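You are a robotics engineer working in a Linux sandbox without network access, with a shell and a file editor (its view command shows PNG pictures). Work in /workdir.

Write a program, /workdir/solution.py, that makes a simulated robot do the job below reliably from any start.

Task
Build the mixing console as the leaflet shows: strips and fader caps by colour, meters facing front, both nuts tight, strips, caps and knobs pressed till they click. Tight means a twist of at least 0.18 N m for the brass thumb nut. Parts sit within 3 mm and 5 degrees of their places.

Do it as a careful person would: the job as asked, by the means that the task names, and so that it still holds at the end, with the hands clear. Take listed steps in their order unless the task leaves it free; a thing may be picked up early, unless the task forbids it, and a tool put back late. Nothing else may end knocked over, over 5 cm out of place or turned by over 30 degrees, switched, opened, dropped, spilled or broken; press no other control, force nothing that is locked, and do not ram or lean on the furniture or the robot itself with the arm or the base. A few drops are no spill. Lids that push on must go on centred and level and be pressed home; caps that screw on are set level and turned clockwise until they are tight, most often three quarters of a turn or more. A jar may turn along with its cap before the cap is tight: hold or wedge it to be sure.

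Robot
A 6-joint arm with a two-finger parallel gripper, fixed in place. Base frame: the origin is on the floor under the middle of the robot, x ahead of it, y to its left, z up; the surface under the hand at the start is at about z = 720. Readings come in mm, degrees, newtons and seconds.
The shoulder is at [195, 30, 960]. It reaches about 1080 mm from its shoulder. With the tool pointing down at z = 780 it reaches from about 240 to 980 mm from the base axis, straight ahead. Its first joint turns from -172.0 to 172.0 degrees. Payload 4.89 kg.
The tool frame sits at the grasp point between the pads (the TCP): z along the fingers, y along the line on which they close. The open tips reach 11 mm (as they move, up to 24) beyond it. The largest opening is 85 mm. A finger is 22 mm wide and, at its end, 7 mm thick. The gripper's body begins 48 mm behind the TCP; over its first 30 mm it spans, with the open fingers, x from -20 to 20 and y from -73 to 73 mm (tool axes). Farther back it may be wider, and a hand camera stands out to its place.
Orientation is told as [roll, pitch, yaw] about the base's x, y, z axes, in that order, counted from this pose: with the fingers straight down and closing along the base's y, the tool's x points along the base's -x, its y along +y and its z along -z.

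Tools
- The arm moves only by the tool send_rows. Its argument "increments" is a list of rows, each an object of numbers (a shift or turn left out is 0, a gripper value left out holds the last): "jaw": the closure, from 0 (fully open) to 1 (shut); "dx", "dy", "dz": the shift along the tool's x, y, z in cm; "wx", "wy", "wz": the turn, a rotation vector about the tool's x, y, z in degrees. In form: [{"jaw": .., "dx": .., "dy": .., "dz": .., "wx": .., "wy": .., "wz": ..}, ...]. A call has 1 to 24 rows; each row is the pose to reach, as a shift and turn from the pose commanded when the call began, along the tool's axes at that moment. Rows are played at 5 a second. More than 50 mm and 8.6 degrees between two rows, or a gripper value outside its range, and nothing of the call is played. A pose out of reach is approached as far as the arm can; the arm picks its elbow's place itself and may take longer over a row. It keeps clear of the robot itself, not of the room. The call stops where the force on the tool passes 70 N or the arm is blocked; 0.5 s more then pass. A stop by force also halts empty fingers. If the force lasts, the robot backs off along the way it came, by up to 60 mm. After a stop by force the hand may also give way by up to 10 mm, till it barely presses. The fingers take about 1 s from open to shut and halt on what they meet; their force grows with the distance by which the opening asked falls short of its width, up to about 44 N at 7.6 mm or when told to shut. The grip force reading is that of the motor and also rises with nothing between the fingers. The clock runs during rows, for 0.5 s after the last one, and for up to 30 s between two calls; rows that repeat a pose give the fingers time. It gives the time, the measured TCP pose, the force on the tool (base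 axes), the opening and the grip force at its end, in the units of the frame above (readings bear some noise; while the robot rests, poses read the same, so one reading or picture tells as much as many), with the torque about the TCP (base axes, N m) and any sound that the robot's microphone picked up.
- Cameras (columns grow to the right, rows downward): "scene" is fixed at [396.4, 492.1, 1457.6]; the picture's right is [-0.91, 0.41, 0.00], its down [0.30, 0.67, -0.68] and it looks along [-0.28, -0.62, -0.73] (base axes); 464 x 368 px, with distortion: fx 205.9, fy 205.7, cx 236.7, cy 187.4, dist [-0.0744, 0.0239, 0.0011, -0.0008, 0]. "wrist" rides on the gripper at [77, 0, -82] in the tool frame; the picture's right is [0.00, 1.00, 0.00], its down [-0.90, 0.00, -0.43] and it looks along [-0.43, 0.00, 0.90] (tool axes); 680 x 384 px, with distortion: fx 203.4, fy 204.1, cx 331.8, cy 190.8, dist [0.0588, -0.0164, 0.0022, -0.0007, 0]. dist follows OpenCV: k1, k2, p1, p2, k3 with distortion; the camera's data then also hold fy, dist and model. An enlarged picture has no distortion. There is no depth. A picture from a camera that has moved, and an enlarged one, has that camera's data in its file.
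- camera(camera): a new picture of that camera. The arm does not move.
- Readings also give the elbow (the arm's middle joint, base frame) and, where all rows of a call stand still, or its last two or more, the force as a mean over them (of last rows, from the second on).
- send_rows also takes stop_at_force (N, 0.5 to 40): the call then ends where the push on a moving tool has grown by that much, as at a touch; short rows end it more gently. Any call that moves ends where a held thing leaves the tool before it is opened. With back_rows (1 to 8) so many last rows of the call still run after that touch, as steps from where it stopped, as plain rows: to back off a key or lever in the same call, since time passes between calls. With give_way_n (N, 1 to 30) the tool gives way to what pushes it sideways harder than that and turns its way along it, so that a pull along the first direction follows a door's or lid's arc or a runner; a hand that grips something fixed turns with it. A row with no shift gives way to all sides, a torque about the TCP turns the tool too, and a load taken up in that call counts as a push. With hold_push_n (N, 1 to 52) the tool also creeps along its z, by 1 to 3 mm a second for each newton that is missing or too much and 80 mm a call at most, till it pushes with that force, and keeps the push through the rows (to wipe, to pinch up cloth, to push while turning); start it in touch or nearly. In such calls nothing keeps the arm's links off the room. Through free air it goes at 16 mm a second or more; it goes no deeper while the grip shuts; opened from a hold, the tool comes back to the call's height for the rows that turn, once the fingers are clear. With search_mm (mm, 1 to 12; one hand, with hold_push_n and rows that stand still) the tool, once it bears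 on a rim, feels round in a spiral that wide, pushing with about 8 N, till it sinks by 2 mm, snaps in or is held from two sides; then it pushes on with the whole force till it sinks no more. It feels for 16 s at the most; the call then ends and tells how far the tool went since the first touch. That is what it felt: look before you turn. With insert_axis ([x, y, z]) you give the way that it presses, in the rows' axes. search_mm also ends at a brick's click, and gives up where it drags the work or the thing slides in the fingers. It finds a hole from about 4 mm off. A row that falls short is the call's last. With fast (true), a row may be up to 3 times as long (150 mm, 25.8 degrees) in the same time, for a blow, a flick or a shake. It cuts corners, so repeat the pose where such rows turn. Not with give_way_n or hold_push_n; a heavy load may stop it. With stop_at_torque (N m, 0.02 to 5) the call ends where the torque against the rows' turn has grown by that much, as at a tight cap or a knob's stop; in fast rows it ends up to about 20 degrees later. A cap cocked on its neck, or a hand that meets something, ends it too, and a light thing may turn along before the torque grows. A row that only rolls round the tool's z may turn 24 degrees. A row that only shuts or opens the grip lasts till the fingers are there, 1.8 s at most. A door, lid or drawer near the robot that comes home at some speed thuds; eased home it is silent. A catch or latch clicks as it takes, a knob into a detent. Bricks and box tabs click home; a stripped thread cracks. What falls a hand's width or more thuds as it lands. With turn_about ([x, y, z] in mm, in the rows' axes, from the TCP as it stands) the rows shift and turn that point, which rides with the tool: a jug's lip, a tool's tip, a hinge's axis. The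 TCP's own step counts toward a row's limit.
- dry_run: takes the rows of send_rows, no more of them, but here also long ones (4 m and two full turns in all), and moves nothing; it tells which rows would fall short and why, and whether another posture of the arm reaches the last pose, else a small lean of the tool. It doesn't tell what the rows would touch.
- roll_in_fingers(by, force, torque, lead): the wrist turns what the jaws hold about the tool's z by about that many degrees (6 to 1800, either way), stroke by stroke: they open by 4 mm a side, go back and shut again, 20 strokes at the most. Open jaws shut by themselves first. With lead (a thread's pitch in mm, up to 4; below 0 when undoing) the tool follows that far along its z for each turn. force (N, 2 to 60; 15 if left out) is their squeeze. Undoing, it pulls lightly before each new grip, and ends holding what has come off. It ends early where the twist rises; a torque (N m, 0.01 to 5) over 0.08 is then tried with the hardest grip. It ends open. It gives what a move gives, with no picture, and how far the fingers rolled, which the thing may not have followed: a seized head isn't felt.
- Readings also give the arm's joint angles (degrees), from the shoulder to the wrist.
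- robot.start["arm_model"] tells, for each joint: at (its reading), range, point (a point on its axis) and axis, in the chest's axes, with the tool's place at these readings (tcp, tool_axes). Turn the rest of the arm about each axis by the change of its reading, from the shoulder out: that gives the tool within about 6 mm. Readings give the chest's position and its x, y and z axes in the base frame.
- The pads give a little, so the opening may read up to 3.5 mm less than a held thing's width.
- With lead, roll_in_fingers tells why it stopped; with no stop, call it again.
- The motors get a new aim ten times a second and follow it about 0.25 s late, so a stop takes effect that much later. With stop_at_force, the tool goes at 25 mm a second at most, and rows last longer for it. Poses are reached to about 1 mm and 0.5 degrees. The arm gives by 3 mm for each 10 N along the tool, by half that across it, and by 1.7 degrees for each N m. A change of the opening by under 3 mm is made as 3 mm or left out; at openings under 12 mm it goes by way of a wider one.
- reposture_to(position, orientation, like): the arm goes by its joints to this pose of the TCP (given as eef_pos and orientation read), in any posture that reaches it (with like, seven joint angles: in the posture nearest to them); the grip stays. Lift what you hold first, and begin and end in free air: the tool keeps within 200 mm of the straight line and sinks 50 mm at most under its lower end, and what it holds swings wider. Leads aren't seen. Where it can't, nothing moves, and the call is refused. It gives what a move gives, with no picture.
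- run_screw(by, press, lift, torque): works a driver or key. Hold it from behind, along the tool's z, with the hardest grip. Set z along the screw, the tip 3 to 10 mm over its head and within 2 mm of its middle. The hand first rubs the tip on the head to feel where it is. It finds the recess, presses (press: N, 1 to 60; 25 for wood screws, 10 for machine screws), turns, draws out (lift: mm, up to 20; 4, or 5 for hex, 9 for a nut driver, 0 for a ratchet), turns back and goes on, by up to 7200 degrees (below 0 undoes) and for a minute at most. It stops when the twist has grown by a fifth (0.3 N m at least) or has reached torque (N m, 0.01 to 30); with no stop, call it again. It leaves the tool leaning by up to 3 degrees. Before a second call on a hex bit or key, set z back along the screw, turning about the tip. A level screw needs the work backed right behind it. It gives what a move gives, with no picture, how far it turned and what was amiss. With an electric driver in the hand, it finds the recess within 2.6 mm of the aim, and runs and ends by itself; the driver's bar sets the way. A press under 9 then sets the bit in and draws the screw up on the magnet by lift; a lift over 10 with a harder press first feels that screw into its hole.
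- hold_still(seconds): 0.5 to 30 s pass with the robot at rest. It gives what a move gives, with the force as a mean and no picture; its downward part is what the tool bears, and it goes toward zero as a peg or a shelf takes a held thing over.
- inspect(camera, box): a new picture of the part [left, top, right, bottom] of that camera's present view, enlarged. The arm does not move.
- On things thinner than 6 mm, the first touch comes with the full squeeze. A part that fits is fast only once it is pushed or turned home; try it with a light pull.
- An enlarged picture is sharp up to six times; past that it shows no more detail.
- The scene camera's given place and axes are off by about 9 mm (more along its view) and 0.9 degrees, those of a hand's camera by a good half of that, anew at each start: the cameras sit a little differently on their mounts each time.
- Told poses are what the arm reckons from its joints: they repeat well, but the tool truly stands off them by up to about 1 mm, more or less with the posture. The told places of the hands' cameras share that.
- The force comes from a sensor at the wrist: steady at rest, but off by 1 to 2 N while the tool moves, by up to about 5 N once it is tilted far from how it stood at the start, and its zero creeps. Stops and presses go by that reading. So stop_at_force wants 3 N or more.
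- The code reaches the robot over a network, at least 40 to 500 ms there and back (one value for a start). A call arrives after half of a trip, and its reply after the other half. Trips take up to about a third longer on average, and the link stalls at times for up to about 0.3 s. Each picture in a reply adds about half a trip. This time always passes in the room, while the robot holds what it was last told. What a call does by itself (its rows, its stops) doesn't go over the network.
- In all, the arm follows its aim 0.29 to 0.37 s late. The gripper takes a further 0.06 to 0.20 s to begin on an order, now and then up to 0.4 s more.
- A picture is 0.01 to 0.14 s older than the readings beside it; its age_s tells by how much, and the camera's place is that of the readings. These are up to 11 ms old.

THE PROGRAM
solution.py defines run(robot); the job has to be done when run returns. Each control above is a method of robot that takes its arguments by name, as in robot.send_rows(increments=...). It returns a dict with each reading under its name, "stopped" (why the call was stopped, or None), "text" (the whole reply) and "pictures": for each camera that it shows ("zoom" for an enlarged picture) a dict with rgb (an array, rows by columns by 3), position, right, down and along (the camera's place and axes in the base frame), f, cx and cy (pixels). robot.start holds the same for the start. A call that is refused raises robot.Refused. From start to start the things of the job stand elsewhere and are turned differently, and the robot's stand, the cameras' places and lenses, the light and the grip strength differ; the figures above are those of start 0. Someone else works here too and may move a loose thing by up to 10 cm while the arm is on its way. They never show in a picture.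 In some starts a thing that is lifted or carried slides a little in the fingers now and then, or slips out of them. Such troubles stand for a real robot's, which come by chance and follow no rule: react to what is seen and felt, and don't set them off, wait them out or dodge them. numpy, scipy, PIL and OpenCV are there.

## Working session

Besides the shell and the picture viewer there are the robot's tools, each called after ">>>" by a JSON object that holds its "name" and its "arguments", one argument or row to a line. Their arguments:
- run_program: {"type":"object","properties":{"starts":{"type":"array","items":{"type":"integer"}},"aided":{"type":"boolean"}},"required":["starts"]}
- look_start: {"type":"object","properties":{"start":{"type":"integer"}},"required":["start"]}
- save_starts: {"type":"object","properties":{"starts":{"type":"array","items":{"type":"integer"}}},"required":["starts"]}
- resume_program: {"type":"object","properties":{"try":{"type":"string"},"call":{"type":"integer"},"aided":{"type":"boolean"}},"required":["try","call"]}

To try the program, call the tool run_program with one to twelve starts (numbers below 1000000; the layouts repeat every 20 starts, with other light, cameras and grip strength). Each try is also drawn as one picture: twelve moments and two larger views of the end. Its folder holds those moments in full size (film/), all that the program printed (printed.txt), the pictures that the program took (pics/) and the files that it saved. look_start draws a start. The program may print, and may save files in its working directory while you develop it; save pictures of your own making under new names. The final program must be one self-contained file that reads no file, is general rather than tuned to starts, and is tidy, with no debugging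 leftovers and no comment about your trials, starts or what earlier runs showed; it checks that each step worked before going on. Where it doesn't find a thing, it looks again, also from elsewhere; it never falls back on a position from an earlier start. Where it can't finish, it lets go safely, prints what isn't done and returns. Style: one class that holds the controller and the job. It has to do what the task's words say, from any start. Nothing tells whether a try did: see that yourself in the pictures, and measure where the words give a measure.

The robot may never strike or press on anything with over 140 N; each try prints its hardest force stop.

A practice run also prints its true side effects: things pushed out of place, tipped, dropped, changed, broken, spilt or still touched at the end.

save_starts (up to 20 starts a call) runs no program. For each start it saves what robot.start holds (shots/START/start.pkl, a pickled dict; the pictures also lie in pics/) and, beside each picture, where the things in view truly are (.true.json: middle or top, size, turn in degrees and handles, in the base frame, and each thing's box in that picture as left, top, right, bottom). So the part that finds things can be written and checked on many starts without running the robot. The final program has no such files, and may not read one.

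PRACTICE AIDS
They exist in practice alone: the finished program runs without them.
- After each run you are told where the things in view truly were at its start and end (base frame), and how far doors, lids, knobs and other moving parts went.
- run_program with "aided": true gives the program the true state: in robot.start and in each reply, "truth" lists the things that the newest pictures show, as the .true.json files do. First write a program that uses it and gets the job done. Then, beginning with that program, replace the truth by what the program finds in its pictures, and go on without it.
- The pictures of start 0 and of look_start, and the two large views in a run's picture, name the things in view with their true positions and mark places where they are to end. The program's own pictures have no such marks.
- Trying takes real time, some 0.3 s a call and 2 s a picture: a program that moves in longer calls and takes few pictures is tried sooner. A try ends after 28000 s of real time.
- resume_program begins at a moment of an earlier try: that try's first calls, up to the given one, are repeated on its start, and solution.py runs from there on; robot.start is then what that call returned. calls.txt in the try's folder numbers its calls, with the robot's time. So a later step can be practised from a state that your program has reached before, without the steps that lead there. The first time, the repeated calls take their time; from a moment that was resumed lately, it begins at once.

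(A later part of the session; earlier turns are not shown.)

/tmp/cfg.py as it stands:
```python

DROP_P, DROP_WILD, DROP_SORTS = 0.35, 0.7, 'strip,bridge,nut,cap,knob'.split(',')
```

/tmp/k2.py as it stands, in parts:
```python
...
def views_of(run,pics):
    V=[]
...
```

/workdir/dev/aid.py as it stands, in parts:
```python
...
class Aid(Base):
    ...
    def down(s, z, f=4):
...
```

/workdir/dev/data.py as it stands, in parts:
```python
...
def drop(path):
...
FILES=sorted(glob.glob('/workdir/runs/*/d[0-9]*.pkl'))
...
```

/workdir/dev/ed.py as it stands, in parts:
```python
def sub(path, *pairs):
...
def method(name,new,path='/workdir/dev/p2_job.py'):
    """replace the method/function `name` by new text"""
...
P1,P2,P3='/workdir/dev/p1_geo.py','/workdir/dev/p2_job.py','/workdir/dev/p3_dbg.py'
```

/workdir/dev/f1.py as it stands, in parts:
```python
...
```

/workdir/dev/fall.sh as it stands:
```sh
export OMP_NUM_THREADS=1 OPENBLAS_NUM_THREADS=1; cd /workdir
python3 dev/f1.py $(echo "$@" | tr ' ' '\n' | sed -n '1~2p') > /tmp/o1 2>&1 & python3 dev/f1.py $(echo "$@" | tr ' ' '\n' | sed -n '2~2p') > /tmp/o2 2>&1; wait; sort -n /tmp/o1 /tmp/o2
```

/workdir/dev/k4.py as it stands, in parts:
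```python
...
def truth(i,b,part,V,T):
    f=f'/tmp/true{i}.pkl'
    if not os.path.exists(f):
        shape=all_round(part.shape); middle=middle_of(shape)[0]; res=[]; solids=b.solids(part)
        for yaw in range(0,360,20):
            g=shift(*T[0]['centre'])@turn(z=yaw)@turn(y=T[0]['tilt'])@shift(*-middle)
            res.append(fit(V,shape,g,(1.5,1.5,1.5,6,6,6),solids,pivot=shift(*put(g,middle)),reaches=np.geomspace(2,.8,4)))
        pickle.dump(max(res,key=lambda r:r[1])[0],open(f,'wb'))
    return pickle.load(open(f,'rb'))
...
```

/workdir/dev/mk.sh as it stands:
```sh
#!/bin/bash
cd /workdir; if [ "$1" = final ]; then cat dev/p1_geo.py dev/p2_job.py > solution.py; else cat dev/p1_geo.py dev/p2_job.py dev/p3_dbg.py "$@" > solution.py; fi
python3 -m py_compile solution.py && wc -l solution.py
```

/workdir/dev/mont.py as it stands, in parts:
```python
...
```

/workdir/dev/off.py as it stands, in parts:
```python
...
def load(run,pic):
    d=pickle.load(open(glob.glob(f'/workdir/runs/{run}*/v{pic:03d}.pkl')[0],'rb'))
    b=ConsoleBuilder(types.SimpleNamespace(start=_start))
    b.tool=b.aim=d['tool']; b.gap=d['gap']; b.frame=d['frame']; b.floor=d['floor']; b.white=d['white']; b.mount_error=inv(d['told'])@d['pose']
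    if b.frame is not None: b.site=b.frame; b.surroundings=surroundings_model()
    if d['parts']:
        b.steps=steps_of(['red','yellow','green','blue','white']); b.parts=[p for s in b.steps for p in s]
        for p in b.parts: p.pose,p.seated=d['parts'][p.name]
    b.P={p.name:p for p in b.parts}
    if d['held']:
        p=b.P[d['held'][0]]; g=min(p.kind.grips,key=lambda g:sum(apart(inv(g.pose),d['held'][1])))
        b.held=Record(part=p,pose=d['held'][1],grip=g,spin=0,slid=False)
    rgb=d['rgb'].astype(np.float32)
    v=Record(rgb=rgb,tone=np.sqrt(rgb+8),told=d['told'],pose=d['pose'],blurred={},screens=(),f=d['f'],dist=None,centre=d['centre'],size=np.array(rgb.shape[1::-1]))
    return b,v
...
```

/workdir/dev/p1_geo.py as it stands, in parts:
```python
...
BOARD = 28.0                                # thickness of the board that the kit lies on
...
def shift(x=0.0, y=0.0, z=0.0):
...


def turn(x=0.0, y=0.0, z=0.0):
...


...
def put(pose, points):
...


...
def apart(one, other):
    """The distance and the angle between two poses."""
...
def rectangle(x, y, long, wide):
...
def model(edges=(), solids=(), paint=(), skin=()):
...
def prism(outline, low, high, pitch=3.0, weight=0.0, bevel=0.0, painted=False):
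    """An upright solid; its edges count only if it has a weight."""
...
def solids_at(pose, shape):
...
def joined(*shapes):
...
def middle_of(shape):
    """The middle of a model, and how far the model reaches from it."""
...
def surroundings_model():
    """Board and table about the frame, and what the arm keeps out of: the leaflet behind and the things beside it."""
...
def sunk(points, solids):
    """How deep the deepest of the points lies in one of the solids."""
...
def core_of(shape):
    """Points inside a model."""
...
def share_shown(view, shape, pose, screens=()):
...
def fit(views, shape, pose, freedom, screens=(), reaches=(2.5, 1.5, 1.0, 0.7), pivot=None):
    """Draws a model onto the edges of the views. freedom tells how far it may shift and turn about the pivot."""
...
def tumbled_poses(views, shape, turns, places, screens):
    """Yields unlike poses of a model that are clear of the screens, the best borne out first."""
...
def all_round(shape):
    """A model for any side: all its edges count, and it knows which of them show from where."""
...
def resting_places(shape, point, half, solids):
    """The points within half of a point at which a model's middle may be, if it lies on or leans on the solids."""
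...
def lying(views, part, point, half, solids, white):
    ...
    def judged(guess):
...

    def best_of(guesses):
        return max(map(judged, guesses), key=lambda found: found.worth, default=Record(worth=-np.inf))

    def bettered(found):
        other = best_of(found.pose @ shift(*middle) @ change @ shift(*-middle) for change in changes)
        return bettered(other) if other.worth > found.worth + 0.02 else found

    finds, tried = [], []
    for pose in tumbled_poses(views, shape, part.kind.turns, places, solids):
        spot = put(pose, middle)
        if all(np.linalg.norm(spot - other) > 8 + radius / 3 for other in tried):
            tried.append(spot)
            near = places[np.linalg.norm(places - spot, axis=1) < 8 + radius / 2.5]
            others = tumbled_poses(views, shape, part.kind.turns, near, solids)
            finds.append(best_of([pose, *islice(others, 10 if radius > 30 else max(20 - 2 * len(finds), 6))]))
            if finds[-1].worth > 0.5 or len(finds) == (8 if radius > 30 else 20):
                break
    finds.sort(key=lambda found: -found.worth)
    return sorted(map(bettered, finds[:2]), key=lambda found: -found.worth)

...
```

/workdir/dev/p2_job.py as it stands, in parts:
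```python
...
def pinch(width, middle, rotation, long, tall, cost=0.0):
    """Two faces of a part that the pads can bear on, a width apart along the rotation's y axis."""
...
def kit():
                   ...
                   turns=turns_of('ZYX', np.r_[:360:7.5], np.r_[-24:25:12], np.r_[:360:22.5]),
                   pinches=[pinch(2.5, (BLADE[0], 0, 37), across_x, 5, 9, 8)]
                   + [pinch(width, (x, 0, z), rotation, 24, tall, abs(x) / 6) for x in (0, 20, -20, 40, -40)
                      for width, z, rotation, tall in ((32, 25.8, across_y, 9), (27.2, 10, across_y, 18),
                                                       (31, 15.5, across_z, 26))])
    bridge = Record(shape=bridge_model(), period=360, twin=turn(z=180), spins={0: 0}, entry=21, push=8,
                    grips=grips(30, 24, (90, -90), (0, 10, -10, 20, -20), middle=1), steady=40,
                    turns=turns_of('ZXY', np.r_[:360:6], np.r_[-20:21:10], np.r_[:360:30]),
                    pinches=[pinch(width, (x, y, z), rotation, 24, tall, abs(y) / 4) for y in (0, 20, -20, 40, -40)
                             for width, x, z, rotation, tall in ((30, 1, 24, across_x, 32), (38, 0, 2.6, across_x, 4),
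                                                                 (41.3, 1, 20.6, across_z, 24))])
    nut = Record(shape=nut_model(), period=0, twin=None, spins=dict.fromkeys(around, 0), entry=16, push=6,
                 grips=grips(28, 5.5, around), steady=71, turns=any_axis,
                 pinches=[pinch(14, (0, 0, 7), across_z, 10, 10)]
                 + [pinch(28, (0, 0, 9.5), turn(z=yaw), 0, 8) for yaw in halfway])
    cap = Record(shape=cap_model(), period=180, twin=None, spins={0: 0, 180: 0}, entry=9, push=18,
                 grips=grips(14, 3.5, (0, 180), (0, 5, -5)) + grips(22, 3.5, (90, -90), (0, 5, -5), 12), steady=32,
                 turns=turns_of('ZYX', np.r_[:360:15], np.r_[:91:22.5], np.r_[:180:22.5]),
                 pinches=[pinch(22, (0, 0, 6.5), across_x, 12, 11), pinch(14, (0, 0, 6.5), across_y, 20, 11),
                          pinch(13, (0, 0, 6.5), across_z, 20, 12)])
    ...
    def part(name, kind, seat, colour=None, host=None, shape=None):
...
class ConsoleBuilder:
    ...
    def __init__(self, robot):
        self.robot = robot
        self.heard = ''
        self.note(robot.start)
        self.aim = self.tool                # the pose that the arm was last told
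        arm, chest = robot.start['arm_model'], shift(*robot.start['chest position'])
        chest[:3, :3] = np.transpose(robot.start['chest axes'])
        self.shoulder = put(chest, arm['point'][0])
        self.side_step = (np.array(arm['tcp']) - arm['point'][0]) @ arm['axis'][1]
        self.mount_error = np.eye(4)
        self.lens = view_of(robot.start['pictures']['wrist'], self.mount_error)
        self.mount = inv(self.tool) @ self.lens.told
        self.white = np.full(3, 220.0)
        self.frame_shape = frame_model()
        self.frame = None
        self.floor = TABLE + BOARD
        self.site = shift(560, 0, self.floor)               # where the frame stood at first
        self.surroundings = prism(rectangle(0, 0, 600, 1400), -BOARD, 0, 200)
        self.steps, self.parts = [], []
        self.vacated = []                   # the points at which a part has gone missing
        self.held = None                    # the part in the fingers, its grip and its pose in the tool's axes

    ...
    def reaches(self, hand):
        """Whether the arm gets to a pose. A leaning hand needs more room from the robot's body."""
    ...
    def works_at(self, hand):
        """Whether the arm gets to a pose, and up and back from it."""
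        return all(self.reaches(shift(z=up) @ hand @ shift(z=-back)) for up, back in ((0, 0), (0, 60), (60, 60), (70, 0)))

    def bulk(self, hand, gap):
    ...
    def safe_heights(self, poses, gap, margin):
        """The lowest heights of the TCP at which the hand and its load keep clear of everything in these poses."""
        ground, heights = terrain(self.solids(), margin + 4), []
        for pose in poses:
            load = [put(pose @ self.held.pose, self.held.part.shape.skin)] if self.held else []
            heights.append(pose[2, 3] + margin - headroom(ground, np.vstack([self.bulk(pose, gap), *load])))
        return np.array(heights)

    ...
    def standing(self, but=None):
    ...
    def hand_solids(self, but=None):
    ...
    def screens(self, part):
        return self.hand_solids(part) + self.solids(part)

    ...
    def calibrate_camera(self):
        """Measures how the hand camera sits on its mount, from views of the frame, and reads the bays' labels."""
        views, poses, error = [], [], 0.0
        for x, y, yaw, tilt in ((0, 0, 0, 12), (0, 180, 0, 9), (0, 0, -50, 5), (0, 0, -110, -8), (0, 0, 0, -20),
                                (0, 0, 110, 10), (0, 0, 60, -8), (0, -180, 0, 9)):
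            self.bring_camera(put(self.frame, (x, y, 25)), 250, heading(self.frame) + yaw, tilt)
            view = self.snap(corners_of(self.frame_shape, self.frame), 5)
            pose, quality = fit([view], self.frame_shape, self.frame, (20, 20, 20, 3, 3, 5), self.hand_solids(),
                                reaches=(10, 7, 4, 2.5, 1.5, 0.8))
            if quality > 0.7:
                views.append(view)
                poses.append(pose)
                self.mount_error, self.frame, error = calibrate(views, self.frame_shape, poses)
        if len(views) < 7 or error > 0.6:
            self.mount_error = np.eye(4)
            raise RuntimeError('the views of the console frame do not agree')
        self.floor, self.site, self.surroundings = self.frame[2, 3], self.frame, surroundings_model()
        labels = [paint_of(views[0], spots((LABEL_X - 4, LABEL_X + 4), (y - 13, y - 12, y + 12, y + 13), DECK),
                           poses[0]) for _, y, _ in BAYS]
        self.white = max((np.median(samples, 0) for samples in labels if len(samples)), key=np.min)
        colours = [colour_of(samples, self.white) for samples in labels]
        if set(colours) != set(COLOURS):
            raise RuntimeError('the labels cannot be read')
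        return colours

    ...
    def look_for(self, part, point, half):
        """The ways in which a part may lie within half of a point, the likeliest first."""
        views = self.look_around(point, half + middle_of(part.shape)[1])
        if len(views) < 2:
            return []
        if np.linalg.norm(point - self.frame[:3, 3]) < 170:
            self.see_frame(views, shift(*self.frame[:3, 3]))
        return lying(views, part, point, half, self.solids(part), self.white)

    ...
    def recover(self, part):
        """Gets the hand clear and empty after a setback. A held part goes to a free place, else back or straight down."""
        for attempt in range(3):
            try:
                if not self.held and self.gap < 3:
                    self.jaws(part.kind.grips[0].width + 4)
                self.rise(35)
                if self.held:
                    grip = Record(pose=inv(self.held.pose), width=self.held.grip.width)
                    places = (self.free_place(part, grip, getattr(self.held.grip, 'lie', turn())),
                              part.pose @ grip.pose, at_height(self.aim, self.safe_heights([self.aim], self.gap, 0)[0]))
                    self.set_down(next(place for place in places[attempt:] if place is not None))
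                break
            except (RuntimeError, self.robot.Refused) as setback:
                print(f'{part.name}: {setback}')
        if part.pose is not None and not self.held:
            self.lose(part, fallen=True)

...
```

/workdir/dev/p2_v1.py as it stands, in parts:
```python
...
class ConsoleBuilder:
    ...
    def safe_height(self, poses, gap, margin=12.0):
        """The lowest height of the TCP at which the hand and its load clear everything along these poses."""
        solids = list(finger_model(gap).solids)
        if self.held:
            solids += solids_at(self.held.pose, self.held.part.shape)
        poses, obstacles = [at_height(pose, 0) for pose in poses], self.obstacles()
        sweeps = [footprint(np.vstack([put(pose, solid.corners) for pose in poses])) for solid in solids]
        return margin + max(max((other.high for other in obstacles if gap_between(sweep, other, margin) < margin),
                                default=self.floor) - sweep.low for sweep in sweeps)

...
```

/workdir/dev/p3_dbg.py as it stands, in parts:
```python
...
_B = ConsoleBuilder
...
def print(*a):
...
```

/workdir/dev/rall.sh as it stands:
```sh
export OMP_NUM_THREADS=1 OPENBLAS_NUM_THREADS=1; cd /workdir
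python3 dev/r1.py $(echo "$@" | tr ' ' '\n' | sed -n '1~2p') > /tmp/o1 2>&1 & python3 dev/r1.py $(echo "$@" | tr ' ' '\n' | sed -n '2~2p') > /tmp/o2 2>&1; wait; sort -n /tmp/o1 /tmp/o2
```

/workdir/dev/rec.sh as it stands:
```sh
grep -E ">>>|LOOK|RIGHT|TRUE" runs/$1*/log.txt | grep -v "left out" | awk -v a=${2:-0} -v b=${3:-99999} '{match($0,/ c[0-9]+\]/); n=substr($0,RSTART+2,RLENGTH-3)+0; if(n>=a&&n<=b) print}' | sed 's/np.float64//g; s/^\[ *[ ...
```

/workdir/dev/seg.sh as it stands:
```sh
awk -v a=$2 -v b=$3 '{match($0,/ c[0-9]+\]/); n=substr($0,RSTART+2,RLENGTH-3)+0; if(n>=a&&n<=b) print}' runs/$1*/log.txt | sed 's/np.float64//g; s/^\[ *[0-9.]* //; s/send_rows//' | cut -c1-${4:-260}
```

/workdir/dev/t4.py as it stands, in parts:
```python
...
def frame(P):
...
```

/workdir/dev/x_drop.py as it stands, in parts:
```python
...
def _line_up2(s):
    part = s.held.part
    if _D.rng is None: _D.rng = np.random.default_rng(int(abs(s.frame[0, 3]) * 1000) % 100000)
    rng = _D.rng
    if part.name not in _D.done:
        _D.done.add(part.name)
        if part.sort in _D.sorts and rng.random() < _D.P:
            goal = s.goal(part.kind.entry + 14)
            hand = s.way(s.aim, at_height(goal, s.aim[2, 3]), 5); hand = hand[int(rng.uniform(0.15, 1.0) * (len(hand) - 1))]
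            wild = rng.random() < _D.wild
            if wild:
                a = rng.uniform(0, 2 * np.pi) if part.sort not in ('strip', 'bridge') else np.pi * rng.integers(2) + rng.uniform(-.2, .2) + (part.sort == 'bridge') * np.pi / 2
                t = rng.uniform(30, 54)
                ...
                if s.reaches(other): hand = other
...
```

>>> {"name": "run_program", "arguments": {
  "starts": [53,54,55,56],
  "aided": true
}}

```text
start 53: the program ran to its end; ended at 2434 s after 893 calls; force stops 0; side effects: none; picture: runs/023_start53/film.png
truly, at the start (base frame, mm): meter bridge middle [597.0, -558.0, 769.0], turned -90.0 degrees; red channel strip middle [487.0, 15.0, 770.0], turned -90.0 degrees; yellow channel strip middle [499.0, -85.0, 770.0], turned -90.0 degrees; green channel strip middle [487.0, 115.0, 770.0], turned -90.0 degrees; blue channel strip middle [499.0, -35.0, 770.0], turned -90.0 degrees; white main strip middle [487.0, 65.0, 769.0], turned -90.0 degrees; brass thumb nut middle [532.0, -495.0, 755.0], turned -90.0 degrees; brass thumb nut middle [532.0, -565.0, 755.0], turned -90.0 degrees; red fader cap middle [415.0, -555.0, 754.0], turned -102.0 degrees; yellow fader cap middle [415.0, -455.0, 754.0], turned -96.0 degrees; green fader cap middle [415.0, -655.0, 754.0], turned -90.0 degrees; blue fader cap middle [415.0, -505.0, 754.0], turned -84.0 degrees; white fader cap middle [415.0, -605.0, 754.0], turned -78.0 degrees; gain knob middle [475.0, -460.0, 755.0], turned -90.0 degrees; gain knob middle [475.0, -510.0, 755.0], turned -40.0 degrees; gain knob middle [475.0, -560.0, 755.0], turned 10.0 degrees
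truly, at the end (base frame, mm): meter bridge middle [549.0, -269.0, 807.0], turned -89.0 degrees; red channel strip middle [473.0, -179.0, 784.0], turned -89.0 degrees; yellow channel strip middle [474.0, -225.0, 784.0], turned -89.0 degrees; green channel strip middle [475.0, -271.0, 784.0], turned -89.0 degrees; blue channel strip middle [476.0, -316.0, 784.0], turned -89.0 degrees; white main strip middle [477.0, -363.0, 783.0], turned -89.0 degrees; brass thumb nut middle [550.0, -161.0, 799.0], turned -118.0 degrees; brass thumb nut middle [554.0, -377.0, 799.0], turned -118.0 degrees; red fader cap middle [436.0, -179.0, 802.0], turned -89.0 degrees; yellow fader cap middle [437.0, -225.0, 802.0], turned -90.0 degrees; green fader cap middle [438.0, -271.0, 802.0], turned -89.0 degrees; blue fader cap middle [439.0, -317.0, 802.0], turned 91.0 degrees; white fader cap middle [440.0, -363.0, 802.0], turned -89.0 degrees; gain knob middle [509.0, -316.0, 803.0], turned -87.0 degrees; gain knob middle [507.0, -224.0, 803.0], turned -89.0 degrees; gain knob middle [506.0, -178.0, 803.0], turned -89.0 degrees
c49 yellow strip: TEST DROP wild
c133 blue strip: TEST DROP wild
c382 blue fader cap: TEST DROP wild
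c637 white fader cap: TEST DROP wild
c787 knob of the yellow strip: TEST DROP
c893 the console is built
clock 2434.0 calls 893 cpu 748 real 1901

start 54: the program ran to its end; ended at 1534 s after 670 calls; force stops 0; side effects: none; picture: runs/023_start54/film.png
truly, at the start (base frame, mm): meter bridge middle [797.0, -458.0, 769.0], turned -90.0 degrees; red channel strip middle [687.0, 115.0, 770.0], turned -90.0 degrees; yellow channel strip middle [699.0, 15.0, 770.0], turned -90.0 degrees; green channel strip middle [687.0, 215.0, 770.0], turned -90.0 degrees; blue channel strip middle [699.0, 65.0, 770.0], turned -90.0 degrees; white main strip middle [687.0, 165.0, 769.0], turned -90.0 degrees; brass thumb nut middle [732.0, -395.0, 755.0], turned -90.0 degrees; brass thumb nut middle [732.0, -465.0, 755.0], turned -90.0 degrees; red fader cap middle [615.0, -455.0, 754.0], turned -102.0 degrees; yellow fader cap middle [615.0, -355.0, 754.0], turned -96.0 degrees; green fader cap middle [615.0, -555.0, 754.0], turned -90.0 degrees; blue fader cap middle [615.0, -405.0, 754.0], turned -84.0 degrees; white fader cap middle [615.0, -505.0, 754.0], turned -78.0 degrees; gain knob middle [675.0, -360.0, 755.0], turned -90.0 degrees; gain knob middle [675.0, -410.0, 755.0], turned -40.0 degrees; gain knob middle [675.0, -460.0, 755.0], turned 10.0 degrees
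truly, at the end (base frame, mm): meter bridge middle [748.0, -170.0, 807.0], turned -90.0 degrees; red channel strip middle [673.0, -78.0, 784.0], turned -90.0 degrees; yellow channel strip middle [673.0, -124.0, 784.0], turned -90.0 degrees; green channel strip middle [673.0, -170.0, 784.0], turned -90.0 degrees; blue channel strip middle [673.0, -216.0, 784.0], turned -90.0 degrees; white main strip middle [673.0, -262.0, 783.0], turned -90.0 degrees; brass thumb nut middle [750.0, -278.0, 799.0], turned -118.0 degrees; brass thumb nut middle [750.0, -62.0, 799.0], turned 169.0 degrees; red fader cap middle [636.0, -78.0, 802.0], turned -90.0 degrees; yellow fader cap middle [636.0, -124.0, 802.0], turned -90.0 degrees; green fader cap middle [636.0, -170.0, 802.0], turned -90.0 degrees; blue fader cap middle [636.0, -216.0, 802.0], turned -90.0 degrees; white fader cap middle [636.0, -262.0, 802.0], turned -90.0 degrees; gain knob middle [706.0, -216.0, 803.0], turned -90.0 degrees; gain knob middle [706.0, -124.0, 803.0], turned -90.0 degrees; gain knob middle [706.0, -78.0, 803.0], turned -91.0 degrees
c102 white strip: TEST DROP wild
c251 left nut: TEST DROP
c341 red fader cap: TEST DROP
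c454 green fader cap: TEST DROP
c517 knob of the blue strip: TEST DROP wild
c670 the console is built
clock 1534.2 calls 670 cpu 200 real 1059

start 55: the program ran to its end; ended at 1993 s after 734 calls; force stops 0; side effects: none; picture: runs/023_start55/film.png
truly, at the start (base frame, mm): meter bridge middle [697.0, -558.0, 769.0], turned -90.0 degrees; red channel strip middle [587.0, 15.0, 770.0], turned -90.0 degrees; yellow channel strip middle [599.0, -85.0, 770.0], turned -90.0 degrees; green channel strip middle [587.0, 115.0, 770.0], turned -90.0 degrees; blue channel strip middle [599.0, -35.0, 770.0], turned -90.0 degrees; white main strip middle [587.0, 65.0, 769.0], turned -90.0 degrees; brass thumb nut middle [632.0, -495.0, 755.0], turned -90.0 degrees; brass thumb nut middle [632.0, -565.0, 755.0], turned -90.0 degrees; red fader cap middle [515.0, -555.0, 754.0], turned -102.0 degrees; yellow fader cap middle [515.0, -455.0, 754.0], turned -96.0 degrees; green fader cap middle [515.0, -655.0, 754.0], turned -90.0 degrees; blue fader cap middle [515.0, -505.0, 754.0], turned -84.0 degrees; white fader cap middle [515.0, -605.0, 754.0], turned -78.0 degrees; gain knob middle [575.0, -460.0, 755.0], turned -90.0 degrees; gain knob middle [575.0, -510.0, 755.0], turned -40.0 degrees; gain knob middle [575.0, -560.0, 755.0], turned 10.0 degrees
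truly, at the end (base frame, mm): meter bridge middle [648.0, -271.0, 807.0], turned -90.0 degrees; red channel strip middle [573.0, -178.0, 784.0], turned -90.0 degrees; yellow channel strip middle [573.0, -224.0, 784.0], turned -90.0 degrees; green channel strip middle [573.0, -270.0, 784.0], turned -90.0 degrees; blue channel strip middle [573.0, -316.0, 784.0], turned -90.0 degrees; white main strip middle [573.0, -362.0, 783.0], turned -90.0 degrees; brass thumb nut middle [650.0, -162.0, 799.0], turned -120.0 degrees; brass thumb nut middle [650.0, -378.0, 799.0], turned -119.0 degrees; red fader cap middle [536.0, -178.0, 802.0], turned -90.0 degrees; yellow fader cap middle [536.0, -224.0, 802.0], turned -90.0 degrees; green fader cap middle [536.0, -270.0, 802.0], turned -90.0 degrees; blue fader cap middle [536.0, -316.0, 802.0], turned -90.0 degrees; white fader cap middle [536.0, -362.0, 802.0], turned -90.0 degrees; gain knob middle [606.0, -316.0, 803.0], turned -90.0 degrees; gain knob middle [606.0, -224.0, 803.0], turned -89.0 degrees; gain knob middle [606.0, -178.0, 803.0], turned -90.0 degrees
c66 blue strip: TEST DROP wild
c205 white strip: TEST DROP wild
c293 green strip: TEST DROP
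c478 green fader cap: TEST DROP wild
c557 knob of the yellow strip: TEST DROP wild
c734 the console is built
clock 1992.4 calls 734 cpu 397 real 1401

start 56: the program ran to its end; ended at 3268 s after 812 calls; force stops 0; side effects: none; picture: runs/023_start56/film.png
truly, at the start (base frame, mm): meter bridge middle [747.0, -508.0, 769.0], turned -90.0 degrees; red channel strip middle [637.0, 65.0, 770.0], turned -90.0 degrees; yellow channel strip middle [649.0, -35.0, 770.0], turned -90.0 degrees; green channel strip middle [637.0, 165.0, 770.0], turned -90.0 degrees; blue channel strip middle [649.0, 15.0, 770.0], turned -90.0 degrees; white main strip middle [637.0, 115.0, 769.0], turned -90.0 degrees; brass thumb nut middle [682.0, -445.0, 755.0], turned -90.0 degrees; brass thumb nut middle [682.0, -515.0, 755.0], turned -90.0 degrees; red fader cap middle [565.0, -505.0, 754.0], turned -102.0 degrees; yellow fader cap middle [565.0, -405.0, 754.0], turned -96.0 degrees; green fader cap middle [565.0, -605.0, 754.0], turned -90.0 degrees; blue fader cap middle [565.0, -455.0, 754.0], turned -84.0 degrees; white fader cap middle [565.0, -555.0, 754.0], turned -78.0 degrees; gain knob middle [625.0, -410.0, 755.0], turned -90.0 degrees; gain knob middle [625.0, -460.0, 755.0], turned -40.0 degrees; gain knob middle [625.0, -510.0, 755.0], turned 10.0 degrees
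truly, at the end (base frame, mm): meter bridge middle [800.0, -300.0, 767.0], turned -90.0 degrees; red channel strip middle [622.0, -128.0, 784.0], turned -90.0 degrees; yellow channel strip middle [622.0, -174.0, 784.0], turned -90.0 degrees; green channel strip middle [622.0, -220.0, 784.0], turned -90.0 degrees; blue channel strip middle [622.0, -266.0, 784.0], turned -90.0 degrees; white main strip middle [622.0, -312.0, 783.0], turned -90.0 degrees; brass thumb nut middle [682.0, -445.0, 755.0], turned -90.0 degrees; brass thumb nut middle [682.0, -515.0, 755.0], turned -90.0 degrees; red fader cap middle [565.0, -505.0, 754.0], turned -102.0 degrees; yellow fader cap middle [565.0, -405.0, 754.0], turned -96.0 degrees; green fader cap middle [565.0, -605.0, 754.0], turned -90.0 degrees; blue fader cap middle [565.0, -455.0, 754.0], turned -84.0 degrees; white fader cap middle [565.0, -555.0, 754.0], turned -78.0 degrees; gain knob middle [625.0, -410.0, 755.0], turned -90.0 degrees; gain knob middle [625.0, -460.0, 755.0], turned -40.0 degrees; gain knob middle [625.0, -510.0, 755.0], turned 10.0 degrees
c50 yellow strip: TEST DROP wild
c152 red strip: TEST DROP wild
c241 meter bridge: TEST DROP
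c275 meter bridge: the fingers cannot get at it
c300 meter bridge: the fingers cannot get at it
c324 meter bridge: the fingers cannot get at it
c348 meter bridge: the fingers cannot get at it
c810 meter bridge: it is not to be seen
c811 stopped: the meter bridge was tried too often
c812 not done: meter bridge, left nut, right nut, red fader cap, yellow fader cap, green fader cap, blue fader cap, white fader cap, knob of the red strip, knob of the yellow strip, knob of the green strip, knob of the blue strip
clock 3267.4 calls 812 cpu 4019 real 5164
```

```bash
cd /workdir; bash dev/rec.sh 023_start56 232 420 250 | cut -c1-250 | head -40
```

```text
c237] TRUE meter bridge [747.0, -508.0, 798.0] yaw 0.0 tilt 0 [777.0, 819.0]
c238] TRUE meter bridge [709.0, -289.0, 837.0] yaw 0.0 tilt 0 [816.0, 858.0]
c239] TRUE meter bridge [800.0, -300.0, 767.0] yaw 0.0 tilt 143 [739.0, 796.0]
c241] >>> meter bridge: TEST DROP
c255] LOOK meter bridge [ 710. -291.  795.] 70 [(0.3, (-0.02), [759.82, -18.01, 941.75, -45.45, 81.02, 151.71], 93), (0.16, (-0.56), [736.67, -238.69, 797.79, -47.12, -139.2, -139.16], 147)]
c265] LOOK meter bridge [ 741. -320.  761.] 70 [(0.62, (0.54), [812.75, -299.56, 785.08, 0.45, -142.67, -0.21], 143), (0.14, (-0.39), [726.7, -248.42, 766.0, -4.97, -48.93, 179.31], 49)]
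c275] LOOK meter bridge [ 800. -300.  769.] 15 [(0.63, (0.51), [812.59, -299.58, 784.78, -0.5, -142.98, 0.38], 143), (0.63, (0.51), [812.59, -299.59, 784.77, -0.47, -142.97, 0.36], 143)]
c275] >>> meter bridge: the fingers cannot get at it
c289] LOOK meter bridge [ 800. -300.  761.] 70 [(0.65, (0.44), [812.55, -299.62, 784.44, 0.12, -142.77, 0.01], 143), (0.31, (-0.18), [729.95, -220.05, 769.94, -0.33, -45.94, -179.94], 46)]
c300] LOOK meter bridge [ 800. -300.  768.] 15 [(0.68, (0.59), [812.67, -299.59, 784.66, 0.18, -142.98, -0.05], 143)]
c300] >>> meter bridge: the fingers cannot get at it
c313] LOOK meter bridge [ 800. -300.  761.] 70 [(0.61, (0.46), [812.6, -299.55, 784.75, 0.3, -142.73, -0.12], 143), (0.27, (-0.25), [721.99, -227.12, 780.86, 1.24, -93.85, 179.67], 94)]
c324] LOOK meter bridge [ 800. -300.  768.] 15 [(0.68, (0.57), [812.67, -299.71, 784.75, 0.6, -142.77, -0.36], 143)]
c324] >>> meter bridge: the fingers cannot get at it
c337] LOOK meter bridge [ 800. -300.  761.] 70 [(0.6, (0.36), [812.68, -299.55, 784.46, 0.08, -142.71, 0.01], 143), (0.29, (-0.22), [728.13, -221.46, 768.76, -0.23, -52.22, -180.0], 52)]
c348] LOOK meter bridge [ 800. -300.  768.] 15 [(0.65, (0.48), [812.69, -299.52, 784.58, -0.29, -142.93, 0.26], 143), (0.65, (0.47), [812.7, -299.52, 784.59, -0.28, -142.95, 0.24], 143)]
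c348] >>> meter bridge: the fingers cannot get at it
c361] LOOK meter bridge [ 800. -300.  761.] 70 [(0.28, (-0.23), [721.47, -195.89, 779.58, 0.57, -93.9, 179.92], 94), (0.18, (-0.44), [758.86, -223.38, 811.34, 59.15, -134.71, -52.13], 147)]
c371] LOOK meter bridge [ 741. -320.  761.] 70 [(0.36, (-0.08), [739.59, -219.05, 787.55, 36.25, 174.83, -156.59], 179), (0.16, (-0.42), [760.05, -214.55, 787.95, 6.71, -121.01, -6.17], 121)]
c381] LOOK meter bridge [ 741. -220.  761.] 70 [(0.35, (-0.13), [726.49, -220.12, 768.04, -0.22, -56.46, -179.98], 56), (0.35, (-0.13), [726.5, -220.25, 768.04, -0.21, -56.46, -179.99], 56)]
c391] LOOK meter bridge [ 741. -420.  761.] 70 [(0.34, (-0.02), [781.73, -228.8, 894.91, 1.38, 159.19, 1.08], 159), (0.17, (-0.45), [656.17, -374.14, 802.41, -71.68, 124.43, 32.72], 144)]
c401] LOOK meter bridge [ 641. -320.  795.] 70 [(0.31, (-0.18), [721.48, -226.76, 816.48, 0.02, -128.67, 0.08], 129), (0.2, (-0.43), [625.26, -358.95, 827.54, -160.0, -14.39, 78.68], 161)]
c411] LOOK meter bridge [ 641. -220.  795.] 70 [(0.26, (-0.31), [706.57, -217.41, 791.83, 0.02, 9.54, -179.89], 10), (0.17, (-0.41), [572.6, -185.91, 820.02, 22.85, -2.74, 99.0], 23)]
```

View /workdir/runs/023_start56/film.png

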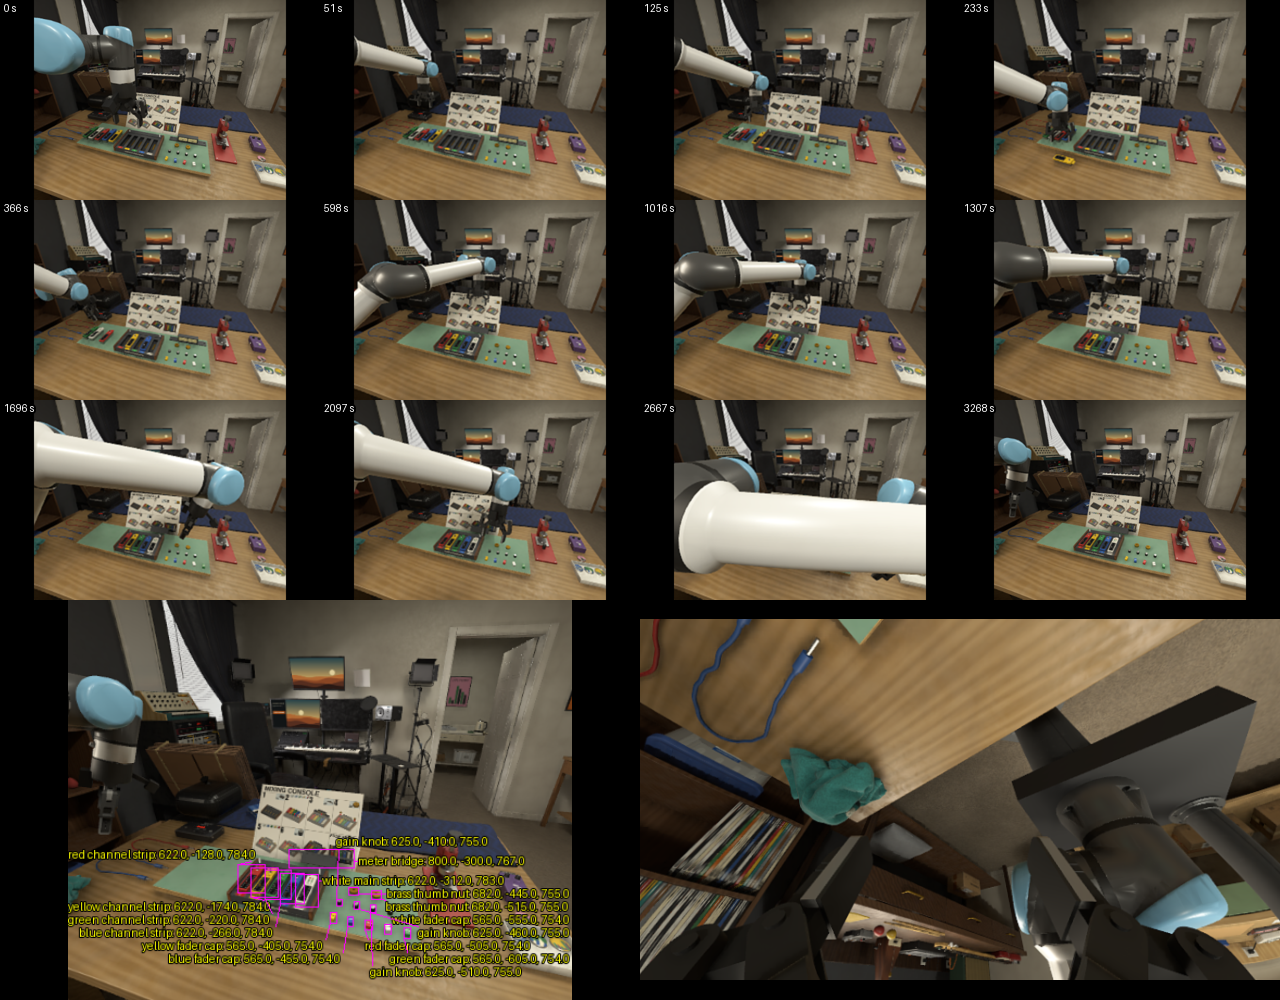

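```bash
cd /workdir; bash dev/seg.sh 023_start56 256 275 | grep pic | awk '{print $4}' | tr '\n' ' '; cat > /tmp/mkd.py <<'E'
import sys; A=sys.argv[1:]; sys.argv=sys.argv[:1]
exec(open('/tmp/k2.py').read().split("if __name__=='__main__':\n  b,V")[0])
run,tag,p0,p1,name,tname=A[:6]; c=list(map(float,A[6:9])); tilt=float(A[9]); point=list(map(float,A[10:13])) or c
b,V=views_of(run,range(int(p0),int(p1)+1))
d=dict(frame=b.frame,floor=b.floor,white=b.white,parts={p.name:(p.pose,p.seated) for p in b.parts},name=name,point=np.array(point),
  truth=[dict(name=tname,centre=c,tilt=tilt)],views=[dict(rgb=v.rgb.astype(np.uint8),told=v.told,pose=v.pose,f=v.f,centre=v.centre,screens=v.screens) for v in V])
pickle.dump(d,open(f'/workdir/runs/{run}/{tag}.pkl','wb'))
E
cp /tmp/mkd.py dev/mkd.py; cp /tmp/k2.py dev/k2.py; bash dev/seg.sh 023_start56 349 371 | grep pic | awk '{print $4}' | tr '\n' ' '
```

```text
86 87 88 89 90 91 92 93 94 95 129 130 131 132 133 134 135 136 137 138 139 
```

```bash
cd /workdir; python3 dev/mkd.py 023_start56 d901 86 90 "meter bridge" "meter bridge" 800 -300 767 143 741 -320 761;  python3 dev/mkd.py 023_start56 d902 130 134 "meter bridge" "meter bridge" 800 -300 767 143 800 -300 761; python3 dev/off.py raw 023_start56 130 131 132 133 134 93
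```

```text
(no output)
```

View /tmp/a.png

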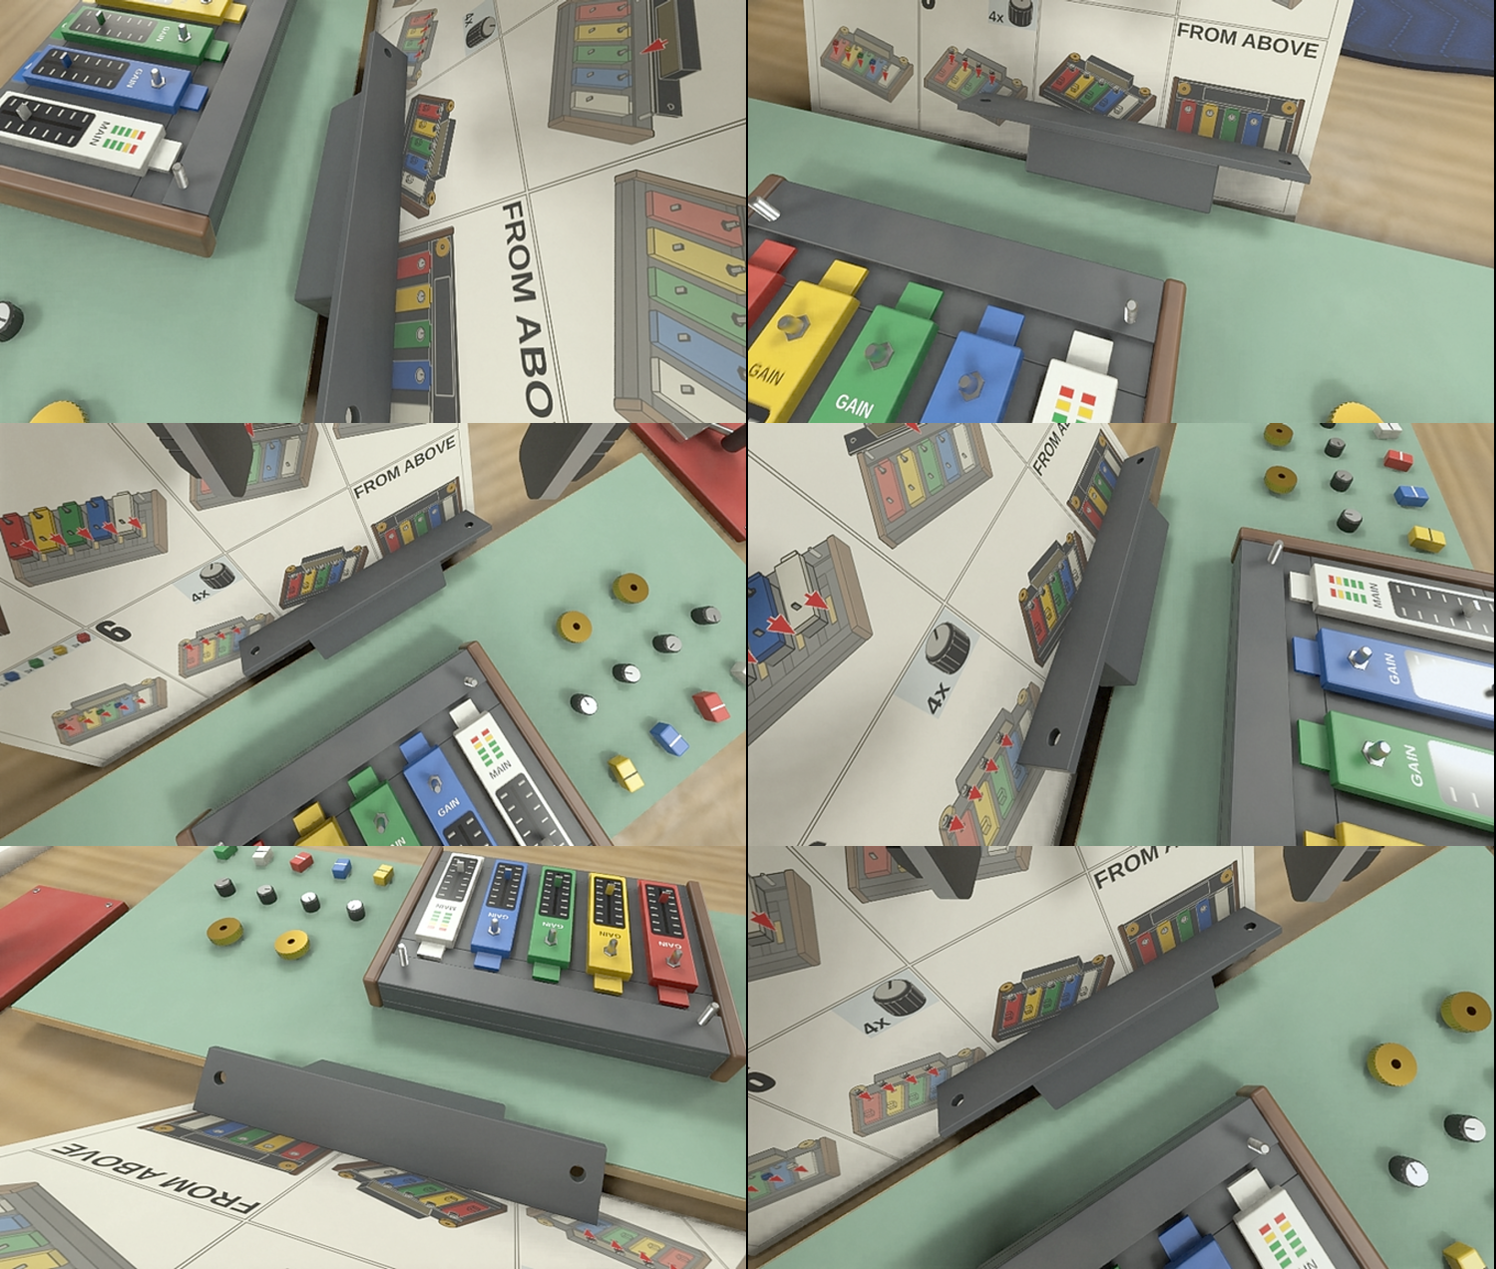

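```bash
cd /workdir; python3 - <<'E'
import sys; sys.path.insert(0,'dev')
from ed import *
sub(P2,"""                    pinches=[pinch(width, (x, y, z), rotation, 24, tall, abs(y) / 4) for y in (0, 20, -20, 40, -40)
                             for width, x, z, rotation, tall in ((30, 1, 24, across_x, 32), (38, 0, 2.6, across_x, 4),
                                                                 (41.3, 1, 20.6, across_z, 24))])
""","""                    pinches=[pinch(5.2, (0, y, 2.6), across_z, 30, 4, 40) for y in (81, -81)]
                    + [pinch(width, (x, y, z), rotation, 24, tall, abs(y) / 4) for y in (0, 20, -20, 40, -40)
                       for width, x, z, rotation, tall in ((30, 1, 24, across_x, 32), (38, 0, 2.6, across_x, 4),
                                                           (41.3, 1, 20.6, across_z, 24))])
""",
"""        return all(self.reaches(shift(z=up) @ hand @ shift(z=-back)) for up, back in ((0, 0), (0, 60), (60, 60), (70, 0)))
""","""        ways_out = ((0, 0), (0, 60), (60, 60), (70, 0))
        return all(self.reaches(shift(z=up) @ hand @ shift(z=-back)) for up, back in ways_out)
""",
'''"""Gets the hand clear and empty after a setback. A held part goes to a free place, else back or straight down."""''',
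'''"""Gets the hand clear and empty after a setback. A load goes to a free place, else back or straight down."""''')
sub(P1,"""    finds, tried = [], []
    for pose in tumbled_poses(views, shape, part.kind.turns, places, solids):
""","""    finds, tried = [], []
    if part.last is not None and np.abs(put(part.last, middle) - point)[:2].max() < half:
        finds.append(judged(part.last))
    for pose in tumbled_poses(views, shape, part.kind.turns, places, solids):
""")
E
python3 dev/data.py | tail -4 | cut -c1-100; bash dev/fall.sh 81 82; bash dev/rall.sh 2 9 15 25 32 34 81
```

```text
79 021_start49/d901.pkl knob of the red strip [([7.0, 6.0, -3.0], 90)]
80 021_start49/d902.pkl knob of the red strip [([7.0, 36.0, -3.0], 90)]
81 023_start56/d901.pkl meter bridge [([59.0, 20.0, 6.0], 143.0)]
82 023_start56/d902.pkl meter bridge [([0.0, 0.0, 6.0], 143.0)]
81 meter bridge 143.0 BAD q0.21 w-0.17 e181/1 | q0.21 w-0.18 e181/2 110
82 meter bridge 143.0 OK  q0.59 w0.34 e1/-0 | q0.30 w-0.20 e108/-97 97
2 meter bridge lean 95 [ 119. -152.   19.] w41.3 open+10 cost 66/66 pickslant 5 (close axis 5) placeslant 56 lean-> 34 drop -27.2 at [-172. -170.] tcp [-25.  -2.  21.] 2s
9 meter bridge lean 95 [120. -81.  19.] w41.3 open+10 cost 66/66 pickslant 5 (close axis 5) placeslant 56 lean-> 34 drop 0.6 at [ 80. 256.] tcp [-25.   0.  21.] 3s
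15 meter bridge lean 95 [ 115. -104.   19.] w41.3 open+10 cost 66/66 pickslant 5 (close axis 5) placeslant 56 lean-> 34 drop -27.2 at [-172. -230.] tcp [-25.  -2.  21.] 3s
25 meter bridge lean 94 [108. -92.  19.] w41.3 open+3 cost 71/79 pickslant 4 (close axis 4) placeslant 56 lean-> 34 drop 0.7 at [ 80. 256.] tcp [-25.  24.  21.] 15s
32 meter bridge lean 8 [  95. -182.   10.] w30.0 open+10 cost 34/34 pickslant 8 (close axis 7) placeslant 0 lean-> 0 drop 0.0 at [ 110. -290.] tcp [ 1. -0. 32.] 3s
34 meter bridge lean 167 [170. -96.  41.] w38.0 open+6 cost 128/131 pickslant 13 (close axis 13) placeslant 56 lean-> 124 drop -0.0 at [ 85. 239.] tcp [ -0. -32. -15.] 8s
81 meter bridge lean 178 [158. 111. 125.] w38.0 open+10 cost 120/120 pickslant 2 (close axis 2) placeslant 56 lean-> 124 drop 0.0 at [ 75. 241.] tcp [  0.   0. -15.] 3s
```

```bash
cd /workdir; python3 - <<'E'
import sys; sys.path.insert(0,'dev')
from ed import *
method('surroundings_model','''
def bench_model():
    """The board and the table, about the frame."""
    return joined(prism(rectangle(30, 0, 270, 850), -BOARD, 0, 200),
                  prism(rectangle(0, 0, 760, 1400), -BOARD - 20, -BOARD, 200))


def keep_out_model():
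    """What the arm stays out of, about the frame: the leaflet behind the board and the things beside it."""
    return joined(prism(rectangle(330, 0, 200, 1400), -BOARD, 40, 200),
                  *(prism(rectangle(180 + 20 * k, 0, 20, 430), -BOARD, 25 * k, 200) for k in range(11)),
                  *(prism(rectangle(200, side * 585, 460, 230), -BOARD, 190, 200) for side in (1, -1)))
''',P1)
method('solids','''
    def things(self, but=None):
        """The solids of all that is known to stand about."""
        solids = solids_at(self.site, self.bench)
        if self.frame is not None:
            solids += solids_at(self.frame, self.frame_shape)
        return solids + [solid for part in self.standing(but) for solid in solids_at(part.pose, part.shape)]

    def obstacles(self, but=None):
        return self.things(but) + solids_at(self.site, self.keep_out)
''')
s=open(P2).read()
s=s.replace('self.hand_solids(part) + self.solids(part)','self.hand_solids(part) + self.things(part)').replace('half, self.solids(part), self.white)','half, self.things(part), self.white)').replace('self.solids(','self.obstacles(')
open(P2,'w').write(s)
sub(P2,"""        self.surroundings = prism(rectangle(0, 0, 600, 1400), -BOARD, 0, 200)
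""","""        self.bench, self.keep_out = prism(rectangle(0, 0, 600, 1400), -BOARD, 0, 200), model()
""","""        self.floor, self.site, self.surroundings = self.frame[2, 3], self.frame, surroundings_model()
""","""        self.floor, self.site = self.frame[2, 3], self.frame
        self.bench, self.keep_out = bench_model(), keep_out_model()
""")
import re
for f in ('off.py','data.py','f1.py','r1.py','k2.py','k4.py'):
    s=open('dev/'+f).read()
    s=s.replace('b.surroundings=surroundings_model()','b.bench,b.keep_out=bench_model(),keep_out_model()').replace('b.solids(','b.things(')
    open('dev/'+f,'w').write(s)
E
sed -i 's#/tmp/k2.py#/workdir/dev/k2.py#' dev/mkd.py; rm /tmp/t81.pkl; bash dev/fall.sh 81 82 34 2; bash dev/rall.sh 81
```

```text
2 meter bridge 95 OK  q0.82 w1.02 e1/-0 19
34 meter bridge 167 OK  q0.66 w0.48 e1/0 | q0.66 w0.48 e1/0 70
81 meter bridge 143.0 BAD q0.20 w-0.13 e209/-4 | q0.21 w-0.18 e181/2 128
82 meter bridge 143.0 BAD q0.30 w-0.20 e108/-97 | q0.30 w-0.20 e108/-97 119
81 meter bridge lean 119 [153. -54.  35.] the fingers cannot get at it 9s
```

```bash
cd /workdir; cat > /tmp/b1.py <<'E'
import sys; sys.path.insert(0,'/workdir/dev')
from data import *
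true=shift(812.6,-299.6,784.7)@turn(y=-143)
pickle.dump(true,open('/tmp/t81.pkl','wb'))
for i in (81,82):
    b,part,V,point,T=drop(FILES[i]); solids=b.things(part)
    shape=all_round(part.shape); middle,radius=middle_of(shape); c=put(true,middle)
    places=resting_places(shape,point,70,solids)
    print(len(V),len(places),np.linalg.norm(places-c,axis=1).min(),'sunk',sunk(put(true,core_of(shape)),solids), fit(V,shape,true,(3,3,3,3,3,3),solids)[1], [round(share_shown(v,shape,true,solids),2) for v in V])
    for k,pose in enumerate(islice(tumbled_poses(V,shape,part.kind.turns,places,solids),150)):
        d=put(pose,middle)-c
        if k<6 or np.linalg.norm(d)<30: print(k,d.round(),round(apart(pose,true)[1]),end='; ')
    print()
E
python3 /tmp/b1.py; bash dev/rall.sh 81
```

```text
5 4800 2.794046246983631 sunk -3.1400608128871 0.6186761388547837 [np.float64(0.99), np.float64(1.0), np.float64(1.0), np.float64(1.0), np.float64(1.0)]
0 [-56.  45.  11.] 173; 1 [  1.  11. -14.] 173; 2 [-56.  45.  11.] 25; 3 [  1.  11. -14.] 180; 4 [-56.  23.   3.] 165; 5 [-10.   6.   3.] 157; 9 [-10.  11.   3.] 178; 18 [-10.   6.   3.] 171; 19 [-10.   6.   3.] 128; 35 [  1.  11. -14.] 180; 37 [-22.   6.  20.] 98; 39 [  1.  11. -14.] 97; 40 [-16.   0.  20.] 174; 43 [-22.   6.  20.] 178; 59 [-22.   0.  11.] 178; 69 [-10.   0.  11.] 180; 76 [-5.  0. 11.] 167; 84 [ 1.  0. -6.] 7; 87 [-22.   6.  20.] 164; 97 [-5.  6. 11.] 70; 
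5 5255 4.379899623410029 sunk -3.0109129005302293 0.5992604030727438 [np.float64(0.91), np.float64(1.0), np.float64(1.0), np.float64(1.0), np.float64(1.0)]
0 [-53.  65.  20.] 173; 1 [  3.  65. -23.] 176; 2 [-48.   3.  20.] 53; 3 [-48.  65.   3.] 173; 4 [  3.  65. -23.] 157; 5 [-53.  31.  11.] 169; 17 [-2.  3. -6.] 173; 24 [-2. 20. -6.] 180; 25 [-2.  3. -6.] 180; 50 [-8. -3.  3.] 180; 60 [  3.  14. -14.] 97; 62 [  3.  14. -14.] 180; 67 [-8. -3. 11.] 180; 74 [-8. 20. 20.] 175; 75 [-2. -3.  3.] 157; 94 [-8.  3. 20.] 173; 95 [ -2.   9. -14.] 68; 97 [-8.  3.  3.] 128; 
81 meter bridge lean 143 [182. -79.  36.] w5.2 open+10 cost 116/116 pickslant 53 (close axis 53) placeslant 56 lean-> 34 drop -27.3 at [-210. -176.] tcp [ 28. -87.   3.] 6s
```

```bash
cd /workdir; cat > dev/x_only.py <<'E'

_steps_of = steps_of
_gb = _B.get_bearings
def _gb2(s):
    _gb(s); s.steps = [[p for p in st if p.sort in DROP_SORTS] for st in s.steps]
_B.get_bearings = _gb2
E
echo "
DROP_P, DROP_WILD, DROP_SORTS = 1.0, 0.0, ['bridge']" > /tmp/cfg.py; sed 's/rng.uniform(0.15, 1.0)/rng.uniform(0.35, 0.9)/' dev/x_drop.py > /tmp/xd.py; dev/mk.sh /tmp/cfg.py /tmp/xd.py dev/x_only.py
```

```text
1739 solution.py
```

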